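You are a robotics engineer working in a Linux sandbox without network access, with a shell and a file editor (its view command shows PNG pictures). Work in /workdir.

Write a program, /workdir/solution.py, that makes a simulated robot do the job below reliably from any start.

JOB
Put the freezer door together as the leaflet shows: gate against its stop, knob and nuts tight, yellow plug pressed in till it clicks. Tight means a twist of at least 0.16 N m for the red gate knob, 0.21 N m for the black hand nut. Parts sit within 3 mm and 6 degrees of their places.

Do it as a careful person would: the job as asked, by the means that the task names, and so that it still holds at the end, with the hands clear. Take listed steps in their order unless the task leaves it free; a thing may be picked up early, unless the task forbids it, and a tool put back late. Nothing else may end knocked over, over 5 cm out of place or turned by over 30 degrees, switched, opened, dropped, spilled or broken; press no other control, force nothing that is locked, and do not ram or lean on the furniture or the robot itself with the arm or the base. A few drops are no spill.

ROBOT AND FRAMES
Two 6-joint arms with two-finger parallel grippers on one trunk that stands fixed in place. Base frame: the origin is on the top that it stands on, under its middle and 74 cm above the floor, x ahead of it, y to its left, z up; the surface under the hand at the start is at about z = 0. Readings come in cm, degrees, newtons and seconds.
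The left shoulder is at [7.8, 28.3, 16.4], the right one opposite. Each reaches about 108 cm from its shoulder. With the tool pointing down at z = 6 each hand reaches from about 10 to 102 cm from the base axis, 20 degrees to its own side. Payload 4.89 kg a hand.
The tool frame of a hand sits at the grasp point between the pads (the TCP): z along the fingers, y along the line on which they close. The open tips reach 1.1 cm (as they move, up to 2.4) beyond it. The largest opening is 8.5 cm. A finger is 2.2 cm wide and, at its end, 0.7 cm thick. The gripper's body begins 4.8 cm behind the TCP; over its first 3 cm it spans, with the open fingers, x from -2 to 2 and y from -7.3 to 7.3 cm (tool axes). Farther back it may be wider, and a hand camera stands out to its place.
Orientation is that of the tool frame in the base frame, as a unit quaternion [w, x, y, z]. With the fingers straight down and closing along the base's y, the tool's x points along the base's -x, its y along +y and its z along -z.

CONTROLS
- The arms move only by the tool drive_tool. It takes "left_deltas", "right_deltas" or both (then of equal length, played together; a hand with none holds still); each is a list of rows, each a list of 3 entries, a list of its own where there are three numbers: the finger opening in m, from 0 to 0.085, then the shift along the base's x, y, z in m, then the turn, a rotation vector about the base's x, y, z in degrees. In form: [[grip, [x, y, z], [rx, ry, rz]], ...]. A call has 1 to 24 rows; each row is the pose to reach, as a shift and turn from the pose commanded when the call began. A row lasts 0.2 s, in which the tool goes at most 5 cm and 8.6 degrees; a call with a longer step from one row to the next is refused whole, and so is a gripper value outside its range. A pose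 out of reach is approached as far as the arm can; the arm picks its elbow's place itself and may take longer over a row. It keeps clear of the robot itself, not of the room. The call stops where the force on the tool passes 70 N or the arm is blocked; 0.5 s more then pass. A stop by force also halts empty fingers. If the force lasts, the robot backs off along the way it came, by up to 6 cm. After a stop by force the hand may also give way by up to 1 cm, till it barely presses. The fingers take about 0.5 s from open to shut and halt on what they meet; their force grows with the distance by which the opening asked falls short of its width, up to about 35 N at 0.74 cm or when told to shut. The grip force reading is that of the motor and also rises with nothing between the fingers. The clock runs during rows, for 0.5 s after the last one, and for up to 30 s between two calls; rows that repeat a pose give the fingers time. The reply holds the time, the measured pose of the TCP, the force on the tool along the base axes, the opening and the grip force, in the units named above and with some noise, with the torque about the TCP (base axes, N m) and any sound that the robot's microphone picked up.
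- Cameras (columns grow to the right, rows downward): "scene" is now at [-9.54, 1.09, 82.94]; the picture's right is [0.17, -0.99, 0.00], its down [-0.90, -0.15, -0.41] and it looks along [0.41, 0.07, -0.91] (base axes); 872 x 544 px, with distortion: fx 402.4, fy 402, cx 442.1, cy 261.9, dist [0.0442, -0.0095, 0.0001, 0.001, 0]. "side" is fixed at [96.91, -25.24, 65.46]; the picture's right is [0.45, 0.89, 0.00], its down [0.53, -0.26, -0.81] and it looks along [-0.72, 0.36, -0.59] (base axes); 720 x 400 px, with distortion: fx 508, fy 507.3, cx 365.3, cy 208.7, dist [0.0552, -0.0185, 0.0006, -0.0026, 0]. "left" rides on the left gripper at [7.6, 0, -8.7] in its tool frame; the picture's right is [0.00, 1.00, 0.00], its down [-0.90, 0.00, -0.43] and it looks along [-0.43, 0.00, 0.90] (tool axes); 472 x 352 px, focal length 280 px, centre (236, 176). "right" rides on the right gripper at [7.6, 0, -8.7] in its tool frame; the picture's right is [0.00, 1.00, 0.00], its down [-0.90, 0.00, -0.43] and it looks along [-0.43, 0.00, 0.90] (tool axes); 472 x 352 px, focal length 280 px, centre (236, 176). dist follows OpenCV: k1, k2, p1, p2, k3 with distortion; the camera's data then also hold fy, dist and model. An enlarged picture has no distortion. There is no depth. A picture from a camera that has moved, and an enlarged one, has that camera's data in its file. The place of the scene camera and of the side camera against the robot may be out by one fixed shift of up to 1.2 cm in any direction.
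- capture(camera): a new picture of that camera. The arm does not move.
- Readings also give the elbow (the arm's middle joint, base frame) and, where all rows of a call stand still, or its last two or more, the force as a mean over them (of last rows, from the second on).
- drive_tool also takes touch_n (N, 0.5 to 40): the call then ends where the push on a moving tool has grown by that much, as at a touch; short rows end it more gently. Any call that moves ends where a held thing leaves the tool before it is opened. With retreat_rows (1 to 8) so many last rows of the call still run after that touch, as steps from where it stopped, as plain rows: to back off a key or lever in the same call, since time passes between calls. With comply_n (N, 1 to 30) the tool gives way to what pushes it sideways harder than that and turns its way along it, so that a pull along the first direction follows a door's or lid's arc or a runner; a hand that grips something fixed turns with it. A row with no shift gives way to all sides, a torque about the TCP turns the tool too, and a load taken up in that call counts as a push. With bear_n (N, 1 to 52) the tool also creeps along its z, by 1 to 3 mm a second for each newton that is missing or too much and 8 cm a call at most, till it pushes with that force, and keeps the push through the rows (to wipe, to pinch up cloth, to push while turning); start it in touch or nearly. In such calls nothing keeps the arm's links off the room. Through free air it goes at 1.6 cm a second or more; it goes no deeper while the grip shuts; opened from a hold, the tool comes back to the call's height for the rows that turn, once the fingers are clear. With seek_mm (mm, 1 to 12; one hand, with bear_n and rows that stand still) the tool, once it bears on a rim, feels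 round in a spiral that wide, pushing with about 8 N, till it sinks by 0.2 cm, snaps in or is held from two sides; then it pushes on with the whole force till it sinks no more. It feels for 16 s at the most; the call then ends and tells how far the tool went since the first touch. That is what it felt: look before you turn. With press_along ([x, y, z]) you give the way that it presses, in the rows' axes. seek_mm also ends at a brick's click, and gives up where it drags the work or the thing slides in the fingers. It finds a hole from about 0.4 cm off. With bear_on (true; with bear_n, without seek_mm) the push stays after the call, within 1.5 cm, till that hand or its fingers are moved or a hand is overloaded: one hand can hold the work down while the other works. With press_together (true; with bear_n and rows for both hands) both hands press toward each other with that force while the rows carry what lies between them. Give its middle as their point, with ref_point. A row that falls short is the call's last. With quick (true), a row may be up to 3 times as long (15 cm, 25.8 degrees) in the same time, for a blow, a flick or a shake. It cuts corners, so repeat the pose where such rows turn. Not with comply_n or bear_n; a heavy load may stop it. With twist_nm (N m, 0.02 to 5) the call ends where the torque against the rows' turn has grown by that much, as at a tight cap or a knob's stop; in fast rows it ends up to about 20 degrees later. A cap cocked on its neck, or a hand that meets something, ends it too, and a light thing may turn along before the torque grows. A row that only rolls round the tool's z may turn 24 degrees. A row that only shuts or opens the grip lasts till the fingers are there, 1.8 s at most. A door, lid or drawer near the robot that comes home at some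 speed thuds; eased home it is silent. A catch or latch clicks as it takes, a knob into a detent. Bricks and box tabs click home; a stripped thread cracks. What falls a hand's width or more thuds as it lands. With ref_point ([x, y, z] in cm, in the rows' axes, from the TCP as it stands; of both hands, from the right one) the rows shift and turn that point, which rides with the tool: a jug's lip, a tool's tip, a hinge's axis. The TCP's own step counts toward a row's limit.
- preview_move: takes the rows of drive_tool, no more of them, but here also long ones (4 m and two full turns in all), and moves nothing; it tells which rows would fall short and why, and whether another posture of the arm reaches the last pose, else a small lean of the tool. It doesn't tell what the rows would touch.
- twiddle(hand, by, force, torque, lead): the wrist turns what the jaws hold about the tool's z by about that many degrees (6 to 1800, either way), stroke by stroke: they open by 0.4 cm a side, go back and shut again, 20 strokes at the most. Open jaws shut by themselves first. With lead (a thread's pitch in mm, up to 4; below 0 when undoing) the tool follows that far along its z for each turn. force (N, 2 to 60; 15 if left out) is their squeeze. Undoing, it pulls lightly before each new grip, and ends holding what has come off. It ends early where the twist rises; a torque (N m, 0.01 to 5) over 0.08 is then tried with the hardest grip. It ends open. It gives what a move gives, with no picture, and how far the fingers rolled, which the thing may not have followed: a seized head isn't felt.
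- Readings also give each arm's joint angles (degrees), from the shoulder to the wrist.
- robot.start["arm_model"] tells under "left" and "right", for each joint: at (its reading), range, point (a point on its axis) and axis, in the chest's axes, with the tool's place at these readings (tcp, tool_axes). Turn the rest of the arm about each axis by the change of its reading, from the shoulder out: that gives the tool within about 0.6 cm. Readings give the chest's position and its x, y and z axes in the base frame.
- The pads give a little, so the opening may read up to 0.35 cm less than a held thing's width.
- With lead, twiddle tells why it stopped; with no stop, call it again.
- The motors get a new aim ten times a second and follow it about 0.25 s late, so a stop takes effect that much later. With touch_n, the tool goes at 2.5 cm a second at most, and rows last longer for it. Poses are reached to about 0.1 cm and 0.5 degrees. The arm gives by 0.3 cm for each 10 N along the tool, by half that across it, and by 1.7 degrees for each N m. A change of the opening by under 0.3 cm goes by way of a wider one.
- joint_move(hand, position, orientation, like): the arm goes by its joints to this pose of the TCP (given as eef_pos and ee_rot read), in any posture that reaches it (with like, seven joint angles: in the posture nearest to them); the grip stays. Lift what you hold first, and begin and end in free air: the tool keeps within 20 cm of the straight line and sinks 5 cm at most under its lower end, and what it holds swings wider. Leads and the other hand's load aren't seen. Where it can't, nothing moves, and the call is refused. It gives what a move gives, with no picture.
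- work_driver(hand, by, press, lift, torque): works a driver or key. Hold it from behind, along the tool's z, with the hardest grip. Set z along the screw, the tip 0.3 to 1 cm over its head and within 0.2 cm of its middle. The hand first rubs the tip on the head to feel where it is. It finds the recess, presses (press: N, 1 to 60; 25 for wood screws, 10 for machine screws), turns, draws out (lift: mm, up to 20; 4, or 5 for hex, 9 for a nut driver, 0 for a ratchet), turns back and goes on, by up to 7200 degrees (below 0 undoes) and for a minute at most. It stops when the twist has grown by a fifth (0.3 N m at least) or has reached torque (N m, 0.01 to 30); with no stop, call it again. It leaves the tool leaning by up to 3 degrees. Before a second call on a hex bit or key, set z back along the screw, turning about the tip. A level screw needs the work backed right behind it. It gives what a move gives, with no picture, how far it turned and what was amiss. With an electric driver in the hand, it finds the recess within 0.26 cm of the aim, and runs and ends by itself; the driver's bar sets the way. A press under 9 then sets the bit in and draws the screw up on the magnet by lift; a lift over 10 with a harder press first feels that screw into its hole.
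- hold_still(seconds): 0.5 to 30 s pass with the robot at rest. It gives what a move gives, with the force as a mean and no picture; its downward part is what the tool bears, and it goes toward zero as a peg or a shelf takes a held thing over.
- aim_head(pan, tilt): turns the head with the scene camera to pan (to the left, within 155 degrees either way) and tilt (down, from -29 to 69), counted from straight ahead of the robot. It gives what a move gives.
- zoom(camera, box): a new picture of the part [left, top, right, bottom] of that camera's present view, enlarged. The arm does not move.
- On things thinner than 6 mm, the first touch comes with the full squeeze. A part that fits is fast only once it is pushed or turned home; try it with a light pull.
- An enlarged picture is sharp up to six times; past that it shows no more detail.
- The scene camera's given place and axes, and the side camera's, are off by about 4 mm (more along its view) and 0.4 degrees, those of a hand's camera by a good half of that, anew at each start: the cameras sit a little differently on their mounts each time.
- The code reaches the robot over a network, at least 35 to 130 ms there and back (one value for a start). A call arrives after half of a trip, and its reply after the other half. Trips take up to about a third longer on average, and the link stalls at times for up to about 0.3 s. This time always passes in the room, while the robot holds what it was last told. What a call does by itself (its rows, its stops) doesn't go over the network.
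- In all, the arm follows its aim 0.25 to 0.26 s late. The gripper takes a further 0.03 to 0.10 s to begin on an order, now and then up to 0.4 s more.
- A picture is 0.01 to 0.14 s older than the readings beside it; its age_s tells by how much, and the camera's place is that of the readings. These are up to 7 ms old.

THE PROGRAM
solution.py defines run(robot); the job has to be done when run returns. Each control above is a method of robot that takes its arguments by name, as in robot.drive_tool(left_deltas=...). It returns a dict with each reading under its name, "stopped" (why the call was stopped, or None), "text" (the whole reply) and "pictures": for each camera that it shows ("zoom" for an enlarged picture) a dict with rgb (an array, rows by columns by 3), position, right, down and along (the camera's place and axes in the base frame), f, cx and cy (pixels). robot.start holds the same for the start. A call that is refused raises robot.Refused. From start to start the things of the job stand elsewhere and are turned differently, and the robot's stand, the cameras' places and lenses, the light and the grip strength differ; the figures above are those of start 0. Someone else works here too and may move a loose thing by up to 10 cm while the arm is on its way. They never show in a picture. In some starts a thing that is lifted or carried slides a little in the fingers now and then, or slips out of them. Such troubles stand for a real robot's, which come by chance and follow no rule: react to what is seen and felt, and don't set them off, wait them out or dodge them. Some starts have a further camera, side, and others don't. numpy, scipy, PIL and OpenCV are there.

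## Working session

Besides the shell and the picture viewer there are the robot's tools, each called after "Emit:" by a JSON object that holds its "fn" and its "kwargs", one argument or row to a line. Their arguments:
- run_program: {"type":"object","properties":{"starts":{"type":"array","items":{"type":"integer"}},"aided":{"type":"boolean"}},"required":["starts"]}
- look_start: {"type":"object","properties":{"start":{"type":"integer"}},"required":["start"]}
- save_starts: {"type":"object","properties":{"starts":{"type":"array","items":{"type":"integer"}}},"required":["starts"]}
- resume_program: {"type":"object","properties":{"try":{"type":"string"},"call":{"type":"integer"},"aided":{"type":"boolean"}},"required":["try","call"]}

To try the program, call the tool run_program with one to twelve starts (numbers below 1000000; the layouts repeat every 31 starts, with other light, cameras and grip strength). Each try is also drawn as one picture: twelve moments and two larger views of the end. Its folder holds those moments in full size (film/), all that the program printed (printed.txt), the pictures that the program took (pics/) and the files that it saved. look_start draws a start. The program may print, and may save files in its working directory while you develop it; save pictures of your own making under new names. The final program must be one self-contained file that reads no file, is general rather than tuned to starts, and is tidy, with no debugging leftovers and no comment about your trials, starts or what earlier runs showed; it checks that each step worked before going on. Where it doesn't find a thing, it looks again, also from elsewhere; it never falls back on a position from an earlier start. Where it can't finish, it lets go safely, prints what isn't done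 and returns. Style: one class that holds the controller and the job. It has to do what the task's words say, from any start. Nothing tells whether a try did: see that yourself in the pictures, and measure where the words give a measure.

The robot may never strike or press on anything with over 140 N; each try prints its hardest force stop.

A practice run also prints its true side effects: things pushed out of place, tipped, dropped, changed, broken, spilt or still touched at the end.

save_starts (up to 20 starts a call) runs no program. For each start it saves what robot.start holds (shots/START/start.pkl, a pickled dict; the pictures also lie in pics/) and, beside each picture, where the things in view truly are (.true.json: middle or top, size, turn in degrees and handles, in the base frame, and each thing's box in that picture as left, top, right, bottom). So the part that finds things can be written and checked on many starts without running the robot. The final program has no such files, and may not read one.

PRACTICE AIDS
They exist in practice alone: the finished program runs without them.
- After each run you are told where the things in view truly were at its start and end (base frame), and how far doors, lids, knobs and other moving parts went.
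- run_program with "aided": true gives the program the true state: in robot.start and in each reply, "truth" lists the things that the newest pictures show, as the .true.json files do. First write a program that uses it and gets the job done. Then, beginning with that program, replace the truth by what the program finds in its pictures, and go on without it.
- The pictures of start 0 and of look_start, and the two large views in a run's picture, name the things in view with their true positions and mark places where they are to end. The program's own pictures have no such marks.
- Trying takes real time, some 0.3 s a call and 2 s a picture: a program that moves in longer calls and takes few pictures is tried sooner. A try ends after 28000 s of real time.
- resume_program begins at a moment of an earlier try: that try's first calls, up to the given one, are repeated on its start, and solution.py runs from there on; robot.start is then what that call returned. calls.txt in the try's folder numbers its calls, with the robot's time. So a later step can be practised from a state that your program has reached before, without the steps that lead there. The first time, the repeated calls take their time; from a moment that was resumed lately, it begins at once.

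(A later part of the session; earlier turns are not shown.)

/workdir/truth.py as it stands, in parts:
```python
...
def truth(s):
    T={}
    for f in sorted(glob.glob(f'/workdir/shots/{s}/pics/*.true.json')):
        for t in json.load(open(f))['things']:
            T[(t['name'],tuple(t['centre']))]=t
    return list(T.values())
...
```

```bash
cd /workdir && cat src/10_motion.py src/20_plan.py src/25_grasp.py src/30_look.py
```

```text
class DoorAssembler:
    """The controller for both arms, and the job. A step that goes wrong raises RuntimeError and is tried again."""

    def __init__(self, robot):
        self.robot = robot
        self.state = robot.start
        self.opening = {hand: 8.5 for hand in HANDS}
        self.mounts = {}
        self.ends = np.array([-OWN_ROOM, OWN_ROOM])
        self.leaflet = None
        self.plate = None
        self.loose = []
        self.fitted = []
        self.load = None

    # ------------------------------------------------------------------ readings and moves

    def call(self, control, **arguments):
        try:
            reply = getattr(self.robot, control)(**arguments)
        except self.robot.Refused as refusal:
            raise RuntimeError(f"{control} was refused: {refusal}") from refusal
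        if "left_eef_pos" in reply:
            self.state = reply
        return reply

    def pose(self, hand):
        w, x, y, z = self.state[hand + "_ee_rot"]
        return frame(self.state[hand + "_eef_pos"], Rotation.from_quat([x, y, z, w]).as_matrix())

    def width(self, hand):
        return self.state[hand + "_gripper_width"]

    def force(self, hand):
        return np.array(self.state[hand + "_force"])

    def rows(self, hand, poses):
        here, rows, last = self.pose(hand), [], np.zeros(3)
        for pose in poses:
            turn = rotvec(pose[:3, :3] @ here[:3, :3].T)
            if norm(turn - last) > 180.0:
                turn = turn - 360.0 * unit(turn)
            rows.append([self.opening[hand] / 100, ((pose - here)[:3, 3] / 100).tolist(), turn.tolist()])
            last = turn
        return rows

    def follow(self, hand, poses, hold=0, **options):
        """Drives through the poses, and tells why the tool stopped early if it did."""
        for first in range(0, len(poses), 20):
            rows = self.rows(hand, poses[first:first + 20])
            if first + 20 >= len(poses):
                rows += rows[-1:] * hold
            stopped = self.call("drive_tool", **{hand + "_deltas": rows}, **options)["stopped"]
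            if stopped:
                return stopped
        return None

    def move(self, hand, pose, stride=4.0, hold=0, **options):
        """Moves the tool in a straight line."""
        here = self.pose(hand)
        way, turn = (pose - here)[:3, 3], rotvec(pose[:3, :3] @ here[:3, :3].T)
        count = int(np.ceil(max(norm(way) / stride, norm(turn) / 7.5, 1.0)))
        share = np.linspace(0, 1, count + 1)[1:, None]
        return self.follow(hand, frame(here[:3, 3] + share * way, spin(share * turn) @ here[:3, :3]), hold, **options)

    def shift(self, hand, offset, **options):
        return self.move(hand, frame(offset) @ self.pose(hand), **options)

    def stay(self, hand, rows=3, **options):
        row = [self.opening[hand] / 100, [0.0, 0.0, 0.0], [0.0, 0.0, 0.0]]
        return self.call("drive_tool", **{hand + "_deltas": [row] * rows}, **options)

    def grip(self, hand, opening):
        self.opening[hand] = float(np.clip(opening, 0.0, 8.5))
        self.stay(hand, 2)

    def in_reach(self, hand, poses):
        """Asks the robot whether it can take the tool through these poses."""
        keep = np.unique(np.linspace(len(poses) - 1, 0, min(len(poses), 20)).round().astype(int))
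        try:
            reply = self.call("preview_move", **{hand + "_deltas": self.rows(hand, poses[keep])})
        except RuntimeError:
            return False
        return "fall short" not in reply["text"]

    def present(self, hand):
        return postures_of(hand, self.pose(hand)[None])[0]

    def drive(self, hand, postures):
        """Takes the arm through free air to the first of these postures to which there is a way."""
        for posture in postures:
            for route in islice(self.routes(hand, self.present(hand), posture), 6):
                poses = tool_poses(hand, route)
                if self.in_reach(hand, poses):
                    if self.follow(hand, poses, hold=1):
                        raise RuntimeError(f"the {hand} arm was stopped on its way")
                    return
        raise RuntimeError(f"the {hand} arm has no clear way")

    def park(self, hand):
        """Stands an arm upright, out of the way."""
        rests = self.rests(hand)
        rests = rests[self.clearance(hand, rests, self.present(OTHER[hand])) > 0.0]
        if len(rests) and np.abs(rests[0] - self.present(hand)).max() > 3.0:
            self.drive(hand, rests[:4])

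    def travel(self, hand, pose, onward=()):
        """Takes the tool to a pose, after the other arm has made way for it and for the poses that are to follow."""
        postures = postures_of(hand, np.array([pose, *onward]))
        rests = self.making_way(hand, postures)
        if not len(rests):
            raise RuntimeError(f"the {hand} arm has no room there")
        if np.abs(rests[0] - self.present(OTHER[hand])).max() > 0.1:
            self.drive(OTHER[hand], rests[:4])
        self.drive(hand, postures[:1])

    # ------------------------------------------------------------------ room for the arms

    def leaflet_gap(self, spheres):
        """The least gap to the leaflet and to its stand behind it."""
        board = place(inv(self.leaflet @ frame(axes=spin([0.0, -LEAFLET_SLOPE, 0.0]))), spheres[..., :3])
        beyond = np.stack([board[..., 0] - LEAFLET_LENGTH, np.abs(board[..., 1]) - LEAFLET_HALF_WIDTH, board[..., 2]], -1)
        return (norm(np.maximum(beyond, 0.0), axis=-1) - spheres[..., 3]).min(1)

    def spheres(self, hand, postures):
        overhang = (0.0, 0.0)
        if self.load is not None and self.load.hand == hand:
            along = place(self.load.grip, SHAPES[self.load.kind].cloud)[:, 0]
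            overhang = (along.min(), along.max())
        return arm_spheres(hand, np.atleast_2d(postures), overhang=overhang)

    def margins(self, hand, postures, other=None, floor=-9.0):
        """For each posture, the room that is left toward each kind of obstacle; below zero there is too little.

        other is the other arm's posture, and floor the height that the hand must keep.
        """
        arm, reachable = self.spheres(hand, postures)
        whole, tool = joined(arm), joined(arm, ("hand", "fingers"))
        gaps = [gap(tool, arm["trunk"]) - 3.0, gap(arm["wrist"], arm["trunk"]) - 4.0, gap(arm["load"], arm["trunk"]) - 0.5,
                gap(tool[:, 6:], arm["forearm"]) - 3.0, gap(whole, mast_spheres(self.state["head pan, tilt"][0])) - 0.8,
                self.leaflet_gap(whole) - 1.5, (self.ends[1] - whole[..., 1] - whole[..., 3]).min(1),
                (whole[..., 1] - whole[..., 3] - self.ends[0]).min(1),
                (arm["hand"][..., 2] - arm["hand"][..., 3]).min(1) - 2.0, (tool[..., 2] - tool[..., 3]).min(1) - floor,
                np.where(reachable, 99.0, -99.0)]
        if other is not None:
            gaps.append(gap(whole, joined(self.spheres(OTHER[hand], other)[0])) - 2.4)
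        return np.stack(gaps, 1)

    def clearance(self, hand, postures, other=None):
        return self.margins(hand, postures, other).min(1)

    def routes(self, hand, first, last):
        """Yields clear ways from one posture to another: straight if it can be, else by way of others."""
        other = self.present(OTHER[hand])
        floor = FREE_HEIGHT + (self.load.hold.tip if self.load is not None else 0.0)
        least = np.minimum(self.margins(hand, [first, last], other, floor) - 0.05, 0.0)

        def leg(start, end, needed):
            steps = between(hand, start, end)
            return steps if (self.margins(hand, steps, other, floor) >= needed).all() else None

        straight = leg(first, last, least.min(0))
        if straight is not None:
            yield straight
        random = np.random.default_rng(0)
        heads, tails = [], []
        for attempt in range(240):
            anchor = (first + random.random() * (last - first), first, last)[attempt % 3]
            via = anchor + random.normal(size=6) * [16, 12, 10, 20, 0, 0] * (0.5 + attempt / 120) + [0, 3, 5, 0, 0, 0]
            if self.margins(hand, via, other, floor).min() < 0.5:
                continue
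            head, tail = leg(first, via, least[0]), leg(via, last, least[1])
            if head is not None and tail is not None:
                yield np.vstack([head, tail])
            elif head is not None or tail is not None:
                (heads if tail is None else tails).append(head if tail is None else np.vstack([via, tail]))
                for head, tail in product(heads[-1:], tails[-6:]) if tail is None else product(heads[-6:], tails[-1:]):
                    middle = leg(head[-1], tail[0], 0.0)
                    if middle is not None:
                        yield np.vstack([head, middle, tail[1:]])

    def rests(self, hand):
        """Postures in which an idle arm stands upright, as far round as it can swing, the most usual first."""
        headings = np.arange(-160.0, 161.0, 10.0)
        stances = [(28, 92), (38, 84), (16, 96), (45, 62)]
        options = np.array([[heading, *stance, 0.0, 0.0, 0.0] for heading, stance in product(headings, stances)])
        clear = (self.clearance(hand, options) > 0.3).reshape(len(headings), -1)
        stretch = np.cumsum(~clear.any(1))
        here = np.argmin(np.abs(headings - self.present(hand)[0]) + 999.0 * ~clear.any(1))
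        unusual = np.abs(headings + 60.0 * SIDE[hand])[:, None] + 12.0 * np.arange(len(stances))
        keep = (clear & (stretch == stretch[here])[:, None]).ravel()
        return options[keep][np.argsort(unusual.ravel()[keep])]

    def making_way(self, hand, postures):
        """Postures of the other arm that leave room for all of these, the present one first if it will do."""
        if self.clearance(hand, postures).min() < 0.0:
            return []
        options = np.vstack([self.present(OTHER[hand]), self.rests(OTHER[hand])])
        working = joined(self.spheres(hand, postures)[0]).reshape(1, -1, 4)
        room = gap(joined(self.spheres(OTHER[hand], options)[0]), working) - 2.4
        order = np.argsort(0.04 * np.arange(len(room)) - np.minimum(room, 3.0))
        return options[order][room[order] > 0.0]

    # ------------------------------------------------------------------ choice of grips

    def things(self):
        """All that is known to stand on the bench."""
        on_plate = [Record(kind=part.kind, pose=self.plate @ part.pose) for part in self.fitted]
        return [Record(kind="plate", pose=self.plate)] + on_plate + self.loose

    def obstacles(self, without=None):
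        return np.vstack([place(thing.pose, SHAPES[thing.kind].cloud) for thing in self.things() if thing is not without])

    @staticmethod
    def above(tool):
        """The pose over this one from which the hand comes down, and to which it goes up again."""
        return raised(tool, np.maximum(FREE_HEIGHT + 5.5 - tool[..., 2, 3], 4.0))

    def ease(self, hand, tools, openings, points):
        """Rates tool poses by the room round the arm and the fingers; below zero a pose can't be used."""
        postures = postures_of(hand, np.concatenate([tools, self.above(tools)]))
        arm = self.clearance(hand, postures).reshape(2, -1).min(0)
        fingers = [min(hand_gap(tool, opening, points) for opening in openings) if room > 0.0 else 0.0
                   for tool, room in zip(tools, arm)]
        room = np.minimum(np.minimum(arm, 3.0), 3.0 * np.array(fingers) - 0.3)
        return room * (1.0 - np.abs(postures[:len(tools), 3]) / 600.0)

    def usable(self, hand, tool):
        return len(self.making_way(hand, postures_of(hand, np.array([tool, self.above(tool)])))) > 0

    def seating(self, step, hand, hold, grip):
        """The best pose of the tool for seating a part that lies so in the hand, and its rating."""
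        seats = self.plate @ raised(step.seat, step.release - step.seat[2, 3]) @ frame(axes=about_z(PARTS[step.kind].turns))
        tools = seats @ inv(grip)
        eases = self.ease(hand, tools, (hold.width, hold.width + RELEASE), self.obstacles())
        for best in np.argsort(-eases):
            if eases[best] > 0.0 and self.usable(hand, tools[best]):
                return tools[best], eases[best]
        return None, -1.0

    def grasps(self, part, holds, leans=(0.0,)):
        """The ways in which a loose part can be picked up, the easiest first."""
        ways, points = [], self.obstacles(without=part)
        for hand, hold, lean in product(HANDS, holds, leans):
            grip = inv(hold_pose(hold, lean))
            ease = self.ease(hand, (part.pose @ inv(grip))[None], (hold.width, hold.opening), points)[0]
            if ease > 0.0:
                habit = 0.3 * (hand in self.mounts) + 0.01 * SIDE[hand] * part.pose[1, 3] - 0.02 * abs(lean)
                ways.append(Record(hand=hand, kind=part.kind, hold=hold, grip=grip, rating=ease + habit))
        ways.sort(key=lambda way: -way.rating)
        return (way for way in ways if self.usable(way.hand, part.pose @ inv(way.grip)))

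    def direct_grasp(self, step, part):
        """A grip with which the part can be both picked up and seated."""
        ways = self.grasps(part, PARTS[part.kind].holds)
        return next((way for way in ways if self.seating(step, way.hand, way.hold, way.grip)[0] is not None), None)

    def free_places(self, kind, near, without=None):
        """Poses on the bench with room all round for this part, the nearest first."""
        spots = np.array(list(product(np.arange(18.0, 48.0, 3.0), np.arange(-45.0, 46.0, 3.0), [0.0])))
        room = self.leaflet_gap(np.c_[spots, np.full(len(spots), 3.0)][:, None])
        for thing in self.things():
            if thing is not without:
                room = np.minimum(room, norm(spots - thing.pose[:3, 3] * [1, 1, 0], axis=1) - SHAPES[thing.kind].radius)
        spots = spots[room > SHAPES[kind].radius + 2.0]
        for spot in spots[np.argsort(norm(spots - near, axis=1))]:
            yield frame(spot, about_z(AROUND))

    def stopover(self, step, way, part):
        """A pose on the bench in which a part so held can be set down and then be taken with a grip that seats it."""
        points = self.obstacles(without=part)
        for poses in islice(self.free_places(way.kind, part.pose[:3, 3], without=part), 0, 60, 2):
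            eases = self.ease(way.hand, poses @ inv(way.grip), (way.hold.width, way.hold.opening), points)
            for best in np.argsort(-eases)[:3]:
                if eases[best] > 1.5 and self.usable(way.hand, poses[best] @ inv(way.grip)):
                    if self.direct_grasp(step, Record(kind=way.kind, pose=poses[best])) is not None:
                        return poses[best]
        return None

    # ------------------------------------------------------------------ taking pictures

    def zoom(self, camera, box):
        return self.call("zoom", camera=camera, box=[float(edge) for edge in box])["pictures"]["zoom"]

    def scene_picture(self):
        """The scene camera's whole view, put together from nine enlarged pictures."""
        plain = self.robot.start["pictures"]["scene"]
        size, centre = np.array(plain["rgb"].shape[1::-1]), np.array([plain["cx"], plain["cy"]])
        picture = new_picture(np.zeros((3 * size[1], 3 * size[0], 3), np.uint8), None, 3 * plain["f"], 3 * centre - 0.5)
        picture.blocked[:] = 255
        for corner in product(range(3), range(3)):
            low = np.array(corner) * size * 0.32
            tile = self.zoom("scene", [*low, *(low + 0.36 * size)])
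            scale = picture.f / tile["f"]
            fit = np.c_[scale * np.eye(2), picture.centre - scale * (np.array([tile["cx"], tile["cy"]]) - 0.5)]
            inside = cv2.warpAffine(np.full(tile["rgb"].shape[:2], 255, np.uint8), fit, tuple(3 * size)) == 255
            picture.rgb[inside] = cv2.warpAffine(tile["rgb"], fit, tuple(3 * size))[inside]
            picture.blocked[inside] = 0
            picture.pose = camera_pose(tile)
        return self.hide_robot(picture, HANDS)

    def first_picture(self):
        """The scene camera's picture from the start, freed of its distortion."""
        shot = self.robot.start["pictures"]["scene"]
        centre = np.array([shot["cx"], shot["cy"]]) - 0.5
        lens, ideal = (np.r_[np.c_[np.diag([shot["f"], f]), centre], [UP]] for f in (shot.get("fy", shot["f"]), shot["f"]))
        pixels = cv2.initUndistortRectifyMap(lens, np.array(shot.get("dist", np.zeros(5))), None, ideal,
                                             shot["rgb"].shape[1::-1], cv2.CV_32FC2)[0]
        picture = new_picture(sample(shot["rgb"], pixels), camera_pose(shot), shot["f"], centre)
        picture.blocked = sample(picture.blocked, pixels, 255)
        return self.hide_robot(picture, HANDS)

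    def hide_robot(self, picture, hands):
        for hand in hands:
            cover_spheres(picture, joined(self.spheres(hand, self.present(hand))[0])[0])
        mast = mast_spheres(self.state["head pan, tilt"][0])[0]
        cover_spheres(picture, mast[mast[:, 2] < 40.0])
        return picture

    def hand_picture(self, hand, middle=None, radius=None):
        """A picture by a hand's camera, enlarged to what lies within a radius of a point."""
        plain, tool = self.robot.start["pictures"][hand], self.pose(hand)
        size = np.array(plain["rgb"].shape[1::-1])
        camera = tool @ self.mounts.get(hand, HAND_CAMERA)
        half, centre = size / 2, size / 2
        if middle is not None:
            seen = place(inv(camera), middle)
            half = half * np.clip(radius * plain["f"] / seen[2] / half[1], 0.3, 1.0)
            centre = np.clip([plain["cx"], plain["cy"]] + plain["f"] * seen[:2] / seen[2], half, size - half)
        shot = self.zoom(hand, [*(centre - half), *(centre + half)])
        picture = new_picture(shot["rgb"], camera, shot["f"], np.array([shot["cx"], shot["cy"]]) - 0.5)
        for box, side in product(hand_boxes(self.width(hand))[:4], (1.0, -1.0)):
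            cover(picture, place(tool, np.array(list(product(*box.T))) * [1.0, side, 1.0]))
        return picture
```

```bash
cd /workdir && cat dev.py lib.py sub.py exp.py show.sh mont.py; cat t_scene.py t_hand.py feas.py
```

```text
import time, pickle, re
np.set_printoptions(precision=2, suppress=True, linewidth=170)
def true_pose(t):
    k=t['name'].split()[-1]; c=np.array([*t['centre'][:2],0.])
    if k=='plate': return k,frame(c+about_z(t['yaw'])@[1.2,0,0],about_z(t['yaw']))
    if k=='leaflet': a=t['yaw']+90; return k,frame(c-9.65*about_z(a)[:,0],about_z(a))
    return k,frame(c+UP*t['foot_top_z'][0],about_z(t['yaw']))
class Dev(DoorAssembler):
    show = False
    count = 0
    tag = ''
    def __init__(self, robot):
        super().__init__(robot); self.truth = {}; self.t0 = time.time(); self.note(robot.start); self.ncalls = 0
    def note(self, r):
        T = r.get('truth', [])
        for name in {t['name'] for t in T}:
            new = [t for t in T if t['name'] == name]
            old = [t for t in self.truth.get(name, []) if all(norm(np.subtract(t['centre'], n['centre'])) > 1.5 for n in new)]
            self.truth[name] = (new + old)[:2 if name.endswith(('nut', 'spring')) else 1]
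    def truths(self): return [t for v in self.truth.values() for t in v]
    def call(self, control, **k):
        self.ncalls += 1
        r = super().call(control, **k); self.note(r)
        if control == 'preview_move' and 'fall short' in r['text']: print('   PREVIEW', r['text'][:260].replace('\n', ' '))
        if 'left_eef_pos' in r:
            h = k.get('hand') or ('left' if 'left_deltas' in k else 'right')
            extra = [l for l in r['text'].split('\n') if l and not l.startswith(('left_', 'right_', 'chest', 'head pan', 'time_s')) and 'joints allow' not in l and 'so far' not in l]
            extra = re.sub(r'; the commanded pose[^|]*| \((left|right) hand\)', '', ' | '.join(extra))[:300]
            if self.show or (extra and not any(o in k for o in ('touch_n', 'seek_mm', 'twist_nm'))):
                print('  ', self.ncalls, control[:5], h[0], {a: b for a, b in k.items() if 'deltas' not in a and a != 'hand'} or '', 't%.0f' % r['time_s'], r[h+'_eef_pos'], 'yaw%.1f' % yaw_of(self.pose(h)), 'F', r[h+'_force'], 'M', r[h+'_moment'], 'w', r[h+'_gripper_width'], r[h+'_gripper_force'], extra)
        return r
    def keep(self, picture, cam, **more):
        self.count += 1; name = 'p%03d_%s_%s' % (self.count, cam, self.tag)
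        cv2.imwrite(name + '.jpg', picture.rgb[:, :, ::-1], [cv2.IMWRITE_JPEG_QUALITY, 96, cv2.IMWRITE_JPEG_SAMPLING_FACTOR, cv2.IMWRITE_JPEG_SAMPLING_FACTOR_444])
        d = {k: v for k, v in vars(picture).items() if k not in ('rgb', 'layers', 'blocked')}
        pickle.dump(dict(d, blocked=cv2.imencode('.png', picture.blocked)[1], cam=cam, tag=self.tag, truth=self.truths(), call=self.ncalls, tools={h: self.pose(h) for h in HANDS}, widths={h: self.width(h) for h in HANDS}, mounts=dict(self.mounts), **more), open(name + '.pkl', 'wb'))
        picture.name = name
        return picture
    def scene_picture(self): return self.keep(super().scene_picture(), 'scene')
    def hand_picture(self, hand, *a, **k): return self.keep(super().hand_picture(hand, *a, **k), hand)
    def believe(self):
        self.loose = []
        for t in self.truths():
            k, P = true_pose(t)
            if k == 'plate': self.plate = P
            elif k == 'leaflet': self.leaflet = P
            elif k != 'carton': self.loose.append(Record(kind=k, pose=P))
import glob,pickle,time,sys,json
exec(''.join(open(f).read() for f in sorted(glob.glob('/workdir/src/[0-8]*.py'))))
np.set_printoptions(precision=2, suppress=True, linewidth=170)
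def true_pose(t):
    k=t['name'].split()[-1]; c=np.array([*t['centre'][:2],0.])
    if k=='plate': return k,frame(c+about_z(t['yaw'])@[1.2,0,0],about_z(t['yaw']))
    if k=='leaflet': a=t['yaw']+90; return k,frame(c-9.65*about_z(a)[:,0],about_z(a))
    return k,frame(c,about_z(t['yaw']))
def offline(s):
    from truth import truth
    st=pickle.load(open(f'/workdir/shots/{s}/start.pkl','rb')); j=DoorAssembler(Record(start=st))
    j.leaflet=frame([-8,14,0],about_z(172.))
    for t in truth(s):
        k,P=true_pose(t)
        if k=='plate': j.plate=P
        elif k=='leaflet': j.leaflet=P
        elif k!='carton': j.loose.append(Record(kind=k,pose=P))
    return j
def load(f):
    f=f.replace('.jpg','.pkl'); d=pickle.load(open(f,'rb')); d['blocked']=(cv2.imdecode(d['blocked'],0)>0).astype(np.uint8)*255
    return Record(**d,rgb=cv2.imread(f.replace('.pkl','.jpg'))[:,:,::-1].copy(),layers={},file=f)
def ortho(p,x=(-45,95),y=(-100,100),res=.25,z=0,grid=10):
    X,Y=np.meshgrid(np.arange(x[1],x[0],-res),np.arange(y[1],y[0],-res),indexing='ij'); q=project(p,np.stack([X,Y,z+0*X],2)).astype(np.float32)
    rgb=p.rgb.copy(); rgb[p.blocked>0]//=2
    o=cv2.remap(rgb,q[...,0],q[...,1],cv2.INTER_LINEAR)[:,:,::-1].copy()
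    if grid: o[(np.abs(wrap(X,grid))<res*1.1)&(np.abs(wrap(Y,grid))<res*1.1)]=(0,255,255)
    return o
def draw(p,things,im=None,col=(0,255,255),sc=1):
    if im is None:
        im=p.rgb[:,:,::-1].copy(); im[p.blocked>0]//=2; im=cv2.resize(im,None,fx=sc,fy=sc,interpolation=cv2.INTER_CUBIC)
    for t in things:
        for u in (edge_pixels(p,SHAPES[t.kind],t.pose)[1]+.5)*sc-.5:
            if np.abs(u).max()<5000: cv2.circle(im,(int(u[0]*16),int(u[1]*16)),12,col,-1,cv2.LINE_AA,4)
    return im
def perr(kind,A,B):
    per=PARTS[kind].period; return (A-B)[:2,3],(wrap(yaw_of(A)-yaw_of(B),per) if per else 0.)
def sub(f,*pairs):
    s=open('/workdir/'+f).read()
    for a,b in zip(pairs[::2],pairs[1::2]):
        assert a in s,(f,a); s=s.replace(a,b)
    open('/workdir/'+f,'w').write(s)
def run(robot):
    d = Dev(robot); d.believe()
    if d.leaflet is None: d.leaflet = frame([-7, 14, 0], about_z(172.))
    for h in HANDS: d.park(h)
    d.tag = 'parked'; d.scene_picture()
    for h in HANDS: d.hand_picture(h)
#!/bin/bash
cd /workdir; r=$(ls -d runs/*|tail -1); cut -c1-${1:-330} $r/printed.txt | head -${2:-40}; ls $r/s*.png >/dev/null 2>&1 && python3 mont.py /tmp/m.png 4 472 $r/s[0-9]*.png; tail -2 $r/calls.txt
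import sys,cv2,numpy as np
def mont(files,out,cols=2,w=None):
    ims=[cv2.imread(f) if isinstance(f,str) else f for f in files]
    if w: ims=[cv2.resize(i,(w,int(i.shape[0]*w/i.shape[1])),interpolation=cv2.INTER_AREA if w<i.shape[1] else cv2.INTER_CUBIC) for i in ims]
    H=max(i.shape[0] for i in ims);W=max(i.shape[1] for i in ims)
    rows=(len(ims)+cols-1)//cols
    o=np.zeros((rows*H,cols*W,3),np.uint8)
    for k,i in enumerate(ims):
        o[k//cols*H:k//cols*H+i.shape[0],k%cols*W:k%cols*W+i.shape[1]]=i
    cv2.imwrite(out,o)
if __name__=='__main__':
    mont(sys.argv[4:],sys.argv[1],int(sys.argv[2]),int(sys.argv[3]))
from lib import *
F=pickle.load(open('scenes.pkl','rb'))
for s in map(int,sys.argv[1:]):
    p=load(F[s]); t0=time.time(); L=offline(s).leaflet; T=[true_pose(t) for t in p.truth]; e=bench_ends(p)
    p=without(p,[Record(kind='leaflet',pose=L)],1.5); o=[]
    for kind in ('plate','seal','plug','knob','nut','neck','gate','bar','chute','spring'):
        t1=time.time(); R=candidates(p,kind,(-7,e[0]+1),(60,e[1]-1)); got=[]
        for k,P in T:
            if k==kind:
                near=[c for c in R if norm((c.pose-P)[:2,3])<2.5 and abs(perr(k,c.pose,P)[1])<(31 if k=='nut' else 10)]; got+=near
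                o.append(f'{kind[:4]} {near[0].score:.2f}' if near else f'{kind} MISSED')
        o[-1]+='/%.2f'%max([c.score for c in R if not any(c is g for g in got)]+[0])
        if got: p=without(p,got,.3)
    print(s,*o,'%.0fs'%(time.time()-t0),flush=True)
from lib import *
import mont
rng=np.random.default_rng(0); ims=[]; E={}
for d in sys.argv[1:]:
    M={}; out=[]
    for h in HANDS:
        P=[load(f) for f in sorted(glob.glob(f'{d}/p*_{h}_plate.pkl'))]; t0=time.time()
        T=[true_pose(t)[1] for t in P[0].truth if 'plate' in t['name']][0]
        g=frame([*rng.uniform(-1.5,1.5,2),0])@T@frame(axes=about_z(rng.uniform(-3,3)))
        g=match(P[1],mat_tone(P[1]),'plate',turned_about(g,'plate',np.arange(-6,7,2)),3.0,50)
        r=fit(P,'plate',g.pose,LEVEL,(.9,.5,.25,.12,.07),[.4,.4,.4,.5,.5,.5]); M[h]=r.mount
        e=perr('plate',r.pose,T); print(d[5:],h[0],len(P),'%.2f'%g.score,e[0],'%.2f'%e[1],'mount',r.mount[:3,3],rotvec(r.mount[:3,:3]),'seen %.2f agree %.2f %.1fs'%(r.seen,r.agree,time.time()-t0))
    for f in sorted(glob.glob(f'{d}/p*.pkl')):
        p=load(f); k=p.tag
        if k in('plate','parked','start'): continue
        p.pose=p.pose@M[p.cam]; T=min([true_pose(t)[1] for t in p.truth if t['name'].endswith(k)],key=lambda T:norm(project(p,T[:3,3])-[236,176]))
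        c=candidates(p,k,T[:2,3]-9,T[:2,3]+9); c=[x for x in c if norm((x.pose-T)[:2,3])<3] 
        if not c: out.append(k+' MISSED'); ims.append(draw(p,[])); continue
        r=fit([p],k,c[0].pose,LEVEL,(.15,.07)); e=perr(k,r.pose,T); E.setdefault(k,[]).append([*(p.tools[p.cam][:2,:2].T@e[0]),e[1],c[0].score,r.agree])
        if norm(e[0])>.12 or abs(e[1])>(4 if k=='nut' else 1.5) or c[0].score<.4: out.append(f'{k} {e[0]} {e[1]:.1f} s{c[0].score:.2f}'); ims.append(draw(p,[r]))
    if out: print('   ',*out)
for k,v in E.items(): v=np.array(v); print(k,len(v),'mean',v.mean(0),'sd',v.std(0)[:3],'min',v.min(0)[3:])
if ims: mont.mont(ims[:12],'/tmp/m.png',4)
from lib import *
for s in map(int,sys.argv[1:]) if len(sys.argv)>1 else range(21):
    j=offline(s); out=[]; t0=time.time()
    for st in STEPS:
        P=[p for p in j.loose if p.kind==st.kind]
        if not P: out.append(st.kind+'?'); j.fitted.append(Record(kind=st.kind,pose=st.seat)); continue
        part=P[0]; w=j.direct_grasp(st,part)
        if w is None:
            o=f'{st.kind}{part.pose[:2,3].round()} INDIRECT'
            K=PARTS[st.kind]
            for w in islice(j.grasps(part,K.holds+K.shifts,(0,20,-20,35,-35,45,-45)),4):
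                q=j.stopover(st,w,part)
                if q is not None: o+=f' {w.hand} lean {tilt_of(w.grip@frame(axes=TOOL_DOWN)):.0f} w{w.hold.width} r{w.rating:.1f} to {q[:2,3]}'; break
            else: o+=' NONE'
            out.append(o)
        else:
            j.mounts[w.hand]=1; e=j.seating(st,w.hand,w.hold,w.grip)[1]
            out.append(w.hand[0]+('' if min(w.rating,e)>1 else f'({st.kind} {w.rating:.1f} {e:.1f})'))
        j.loose.remove(part) if False else None; j.loose=[p for p in j.loose if p is not part]; j.fitted.append(Record(kind=st.kind,pose=st.seat))
    print(s,*out,'%.1f'%(time.time()-t0),flush=True)
```

View /workdir/start0/pics/000_scene.png

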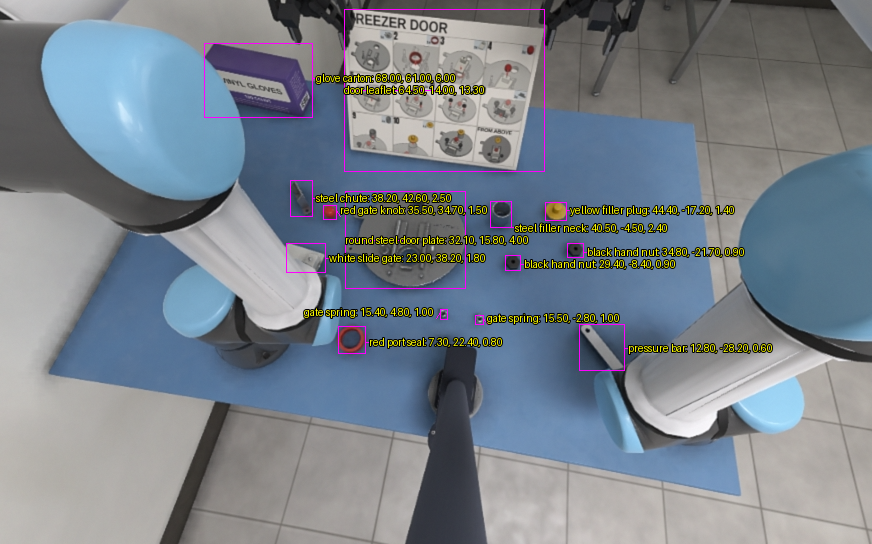

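```bash
cd /workdir && cat old/dev1.py; ls old runs pics | head -120; cat truth.py
```

```text
import time, pickle
np.set_printoptions(precision=2, suppress=True, linewidth=170)
def down(yaw, lean=0): return tool_axes(yaw, lean)
class Dev(DoorAssembler):
    show = True
    log = []
    def call(self, control, **k):
        t = time.time(); r = super().call(control, **k)
        if self.show and 'left_eef_pos' in r:
            h = k.get('hand') or ('left' if 'left_deltas' in k else 'right')
            extra = [l for l in r['text'].split('\n') if l and not l.startswith(('left_', 'right_', 'chest', 'head pan', 'time_s')) and 'joints allow' not in l]
            R = self.pose(h)[1]; w = rotvec(R @ TOOL_DOWN.T @ about_z(-np.degrees(np.arctan2(-R[1,0], -R[0,0]))))
            print(control[:5], h[0], {a: b for a, b in k.items() if 'deltas' not in a and a != 'hand'} or '', 't%.0f' % r['time_s'], r[h+'_eef_pos'], 'yaw%.1f' % np.degrees(np.arctan2(-R[1,0], -R[0,0])), w[:2].round(1), 'F', r[h+'_force'], 'M', r[h+'_moment'], 'w', r[h+'_gripper_width'], r[h+'_gripper_force'], re.sub(r'; the commanded pose[^|]*| \((left|right) hand\)', '', ' | '.join(extra))[:500])
        return r
    def snap(self, cam, X=None, half=6, tag=''):
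        if X is None: p = self.robot.capture(camera=cam)['pictures'][cam]
        else:
            if cam in HANDS:
                t, R = self.pose(cam); c = CAMERA_AXES @ (R.T @ (X - t) - CAMERA_AT); f, cx, cy, W, H = 280, 236, 176, 472, 352
            else:
                q = self.pics[cam]; c = np.array([q['right'], q['down'], q['along']]) @ (X - q['position']); f, cx, cy = q['f'], q['cx'], q['cy']; H, W = q['rgb'].shape[:2]
            w = min(W / 2, half * f / c[2]); hh = w * H / W
            u = np.clip(cx + f * c[0] / c[2], w, W - w); v = np.clip(cy + f * c[1] / c[2], hh, H - hh)
            p = self.robot.zoom(camera=cam, box=[u - w, v - hh, u + w, v + hh])['pictures']['zoom']
        self.log.append(dict(pic=p, cam=cam, tag=tag, poses={h: self.pose(h) for h in HANDS}, w={h: self.width(h) for h in HANDS}))
        cv2.imwrite('s%02d_%s_%s.png' % (len(self.log), cam, tag), p['rgb'][:, :, ::-1])
        return p
    def in_reach(self, hand, positions, axes):
        keep = np.unique(np.linspace(len(positions) - 1, 0, min(len(positions), 20)).round().astype(int))
        try: t = self.robot.preview_move(**{hand + "_deltas": self.rows(hand, positions[keep], axes[keep])})['text']
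        except self.robot.Refused as e: t = 'fall short REFUSED ' + str(e)
        if 'fall short' in t: print('PREVIEW', len(positions), t[:400])
        return 'fall short' not in t
    def save(self): pickle.dump(self.log, open('log.pkl', 'wb'))
    def tr(self, name, show=True):
        r = self.robot.capture(camera='scene')
        T = [t for t in r.get('truth', []) if t['name'].endswith(name)]
        for t in T:
            if show: print('   TRUTH', name, (about_z(-PY) @ (np.array(t['centre']) - PL)).round(2), 'yaw', round(wrap(t['yaw'] - PY)), 'tilt', t['tilt'], t.get('foot_top_z'))
        return T
    def goto(self, h, p, R):
        s = self.show; self.show = False; self.travel(h, self.posture(h, np.array(p, float), R)); self.show = s
    def rest(self, h):
        s = self.show; self.show = False; self.travel(h, self.rests(h)[0]); self.show = s
PL = np.array([32.156, 14.613, 0.]); PY = -87.14
def onp(x, y, z): return PL + about_z(PY) @ [x, y, z]
def dev(robot):
    d = Dev(robot); d.leaflet = np.array([54.9, 14.5, -3.])
    d.pics = dict(side=dict(position=np.array([96.91, -25.24, 65.46]), right=[0.45, 0.89, 0.00], down=[0.53, -0.26, -0.81], along=[-0.72, 0.36, -0.59], f=508, cx=365.3, cy=208.7, rgb=np.zeros((400, 720))))
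    for h in HANDS: d.opening[h] = 0 if d.state[h + "_gripper_force"] > 5 else min(8.5, d.width(h) + .04)
    return d
def yawof(d, h):
    R = d.pose(h)[1]; return np.degrees(np.arctan2(-R[1, 0], -R[0, 0]))
def bestyaw(d, h, p, yaws):
    return min(yaws, key=lambda y: abs(d.posture(h, np.array(p, float), down(y))[3]))
def pick(d, h, name, near, off, rel, opening, tipz, w, squeeze=0, aside=0):
    """rel: tool yaws relative to the part (None: any); returns TCP height at the grasp and yaw relative to the part"""
    d.opening[h] = opening; z = tipz + tip_reach(w); c = np.array([*near, 0.]); last = None
    for i in range(4):
        T = d.tr(name, False) or [t for t in d.robot.capture(camera=h).get('truth', []) if t['name'].endswith(name)]
        t = min(T, key=lambda t: np.hypot(*(t['centre'][:2] - c[:2])))
        c = np.array([*t['centre'][:2], 0.]) + about_z(t['yaw']) @ [*off, 0]
        if last is not None and np.linalg.norm(c - last) < .3: break
        last = c; y = bestyaw(d, h, c + 5 * UP, t['yaw'] + np.array(rel)); R = down(y); g = c + R[:, 1] * aside
        d.goto(h, g + 14 * UP, R); d.move(h, g + (z + 6) * UP, R, hold=1)
    d.snap(h, c + 1.5 * UP, 5, name + '_hover')
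    d.move(h, g + z * UP, R, step=2, hold=1)
    d.grip(h, squeeze); z = d.pose(h)[0][2]; d.snap(h, c + 1.5 * UP, 5, name + '_grip')
    d.shift(h, 11 * UP); d.snap(h, c + 12.5 * UP, 5, name + '_up')
    return z, y - t['yaw']
def put(d, h, xy, yaw, z, seat, start, tag, touch=5, seek=True):
    R = down(yaw); g = onp(*xy, 0)
    d.goto(h, g + (z + 10.5) * UP, R); d.move(h, g + (z + start) * UP, R, hold=1); d.snap(h, g + (start + 1) * UP, 7, tag + '_over')
    d.move(h, g + (z + seat - .4) * UP, R, step=.2, touch_n=touch); b = d.pose(h)[0][2] - z; print(tag, 'bottom %.2f' % b); d.tr(tag)
    if seek and b > seat + .25:
        d.stay(h, 3, bear_n=8, seek_mm=4); b = d.pose(h)[0][2] - z; print(tag, 'bottom %.2f' % b); d.tr(tag)
        if b > seat + .25:
            d.shift(h, (seat - .4 - b) * UP, step=.2, touch_n=touch); b = d.pose(h)[0][2] - z; print(tag, 'bottom %.2f' % b); d.tr(tag)
    d.snap(h, g + (seat + 1) * UP, 7, tag + '_in')
old:
dev1.py
src1

pics:

runs:
001_start0
004_start0
005_start0
006_start0
007_start0
008_start0
009_start0
010_start0
011_start0
012_start0
013_start0
014_start0
015_start0
016_start0
017_start0
018_start0
019_start0
020_start0
021_start0
022_start14
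022_start19
022_start2
023_start0
023_start1
023_start3
023_start4
023_start5
023_start6
023_start7
023_start8
023_start9
024_start10
024_start11
024_start12
024_start13
024_start15
024_start16
024_start17
024_start18
024_start2
024_start20
import json,glob,pickle
def truth(s):
    T={}
    for f in sorted(glob.glob(f'/workdir/shots/{s}/pics/*.true.json')):
        for t in json.load(open(f))['things']:
            T[(t['name'],tuple(t['centre']))]=t
    return list(T.values())
if __name__=='__main__':
  import collections
  sz=collections.defaultdict(set)
  for s in range(21):
    st=pickle.load(open(f'shots/{s}/start.pkl','rb'))
    print(s,list(st['pictures']),st['left_eef_pos'],st['right_eef_pos'],st['head pan, tilt'],st['chest position'],st['pictures']['scene']['position'], st['arm_model']['left']['point'][0],st['arm_model']['right']['point'][0])
    print('   ','; '.join(f"{t['name'].split()[-1]} {t['centre'][0]:.0f},{t['centre'][1]:.0f},{t['yaw']:.0f}" for t in sorted(truth(s),key=lambda t:t['name'])))
    for t in truth(s): sz[t['name']].add((tuple(t['size']),tuple(t['foot_top_z']),t['tilt']))
  for k in sz: print(k,sz[k])
```

```bash
cd /workdir && ls -t runs/00[1-7]*/pics/* runs/001*/*.png 2>/dev/null | head -30; ls /tmp/*.png 2>/dev/null | head; ls runs/021_start0; python3 -c "
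from truth import truth
for t in truth(0): print(t)
"
```

```text
runs/001_start0/film.png
runs/001_start0/pics/001_zoom.png
runs/001_start0/pics/002_zoom.png
runs/001_start0/pics/003_zoom.png
runs/001_start0/pics/004_zoom.png
runs/001_start0/pics/005_zoom.png
runs/001_start0/pics/006_zoom.png
runs/001_start0/pics/007_zoom.png
runs/001_start0/pics/008_zoom.png
/tmp/a.png
/tmp/b.png
/tmp/c.png
/tmp/d.png
/tmp/m.png
/tmp/m2.png
calls.txt
film.png
log.pkl
printed.txt
s01_right_end.png
s02_side_end.png
solution.py
{'name': 'round steel door plate', 'centre': [32.1, 15.8, 4.0], 'size': [26.2, 23.8, 8.0], 'yaw': -87.0, 'tilt': 0, 'foot_top_z': [0.0, 8.0], 'box': [338, 191, 474, 287]}
{'name': 'red port seal', 'centre': [7.3, 22.4, 0.8], 'size': [5.3, 5.3, 1.6], 'yaw': -99.0, 'tilt': 0, 'foot_top_z': [0.0, 1.6], 'box': [364, 164, 387, 180]}
{'name': 'white slide gate', 'centre': [23.0, 38.2, 1.8], 'size': [5.8, 9.2, 3.6], 'yaw': 171.0, 'tilt': 0, 'foot_top_z': [0.0, 3.6], 'box': [447, 179, 494, 201]}
{'name': 'pressure bar', 'centre': [12.8, -28.2, 0.6], 'size': [13.2, 2.2, 1.2], 'yaw': -139.0, 'tilt': 0, 'foot_top_z': [0.0, 1.2], 'box': [123, 237, 185, 263]}
{'name': 'gate spring', 'centre': [15.5, -2.8, 1.0], 'size': [1.5, 1.4, 2.0], 'yaw': -152.0, 'tilt': 0, 'foot_top_z': [0.0, 2.0], 'box': [282, 214, 290, 225]}
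{'name': 'gate spring', 'centre': [15.4, 4.8, 1.0], 'size': [1.5, 1.4, 2.0], 'yaw': 130.0, 'tilt': 0, 'foot_top_z': [0.0, 2.0], 'box': [317, 204, 323, 215]}
{'name': 'steel chute', 'centre': [38.2, 42.6, 2.5], 'size': [8.8, 1.8, 5.0], 'yaw': 39.0, 'tilt': 0, 'foot_top_z': [0.0, 5.0], 'box': [510, 201, 555, 230]}
{'name': 'steel filler neck', 'centre': [40.5, -4.5, 2.4], 'size': [4.3, 4.3, 4.8], 'yaw': 56.0, 'tilt': 0, 'foot_top_z': [0.0, 4.9], 'box': [312, 277, 339, 313]}
{'name': 'black hand nut', 'centre': [29.4, -8.4, 0.9], 'size': [3.2, 3.2, 1.8], 'yaw': -106.0, 'tilt': 0, 'foot_top_z': [0.0, 1.8], 'box': [274, 260, 291, 277]}
{'name': 'black hand nut', 'centre': [34.8, -21.7, 0.9], 'size': [3.2, 3.2, 1.8], 'yaw': 70.0, 'tilt': 0, 'foot_top_z': [0.0, 1.8], 'box': [204, 304, 225, 323]}
{'name': 'red gate knob', 'centre': [35.5, 34.7, 1.5], 'size': [2.9, 2.9, 2.9], 'yaw': -7.0, 'tilt': 0, 'foot_top_z': [0.0, 2.9], 'box': [486, 212, 501, 228]}
{'name': 'yellow filler plug', 'centre': [44.4, -17.2, 1.4], 'size': [4.8, 4.8, 2.7], 'yaw': -42.0, 'tilt': 0, 'foot_top_z': [0.0, 2.7], 'box': [244, 334, 276, 361]}
{'name': 'door leaflet', 'centre': [64.5, 14.0, 13.3], 'size': [42.0, 19.3, 26.5], 'yaw': -90.0, 'tilt': 0, 'foot_top_z': [0.0, 26.5], 'box': [348, 210, 705, 421]}
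{'name': 'glove carton', 'centre': [68.0, 61.0, 6.0], 'size': [22.0, 7.0, 12.0], 'yaw': -95.0, 'tilt': 0, 'foot_top_z': [0.0, 12.0], 'box': [668, 220, 748, 318]}
```

```bash
cd /workdir && python3 mont.py /tmp/m.png 3 620 runs/001_start0/pics/00[1-8]_zoom.png runs/021_start0/s01_right_end.png; python3 -c "
import cv2; print(cv2.imread('/tmp/m.png').shape)"
```

```text
(1386, 1860, 3)
```

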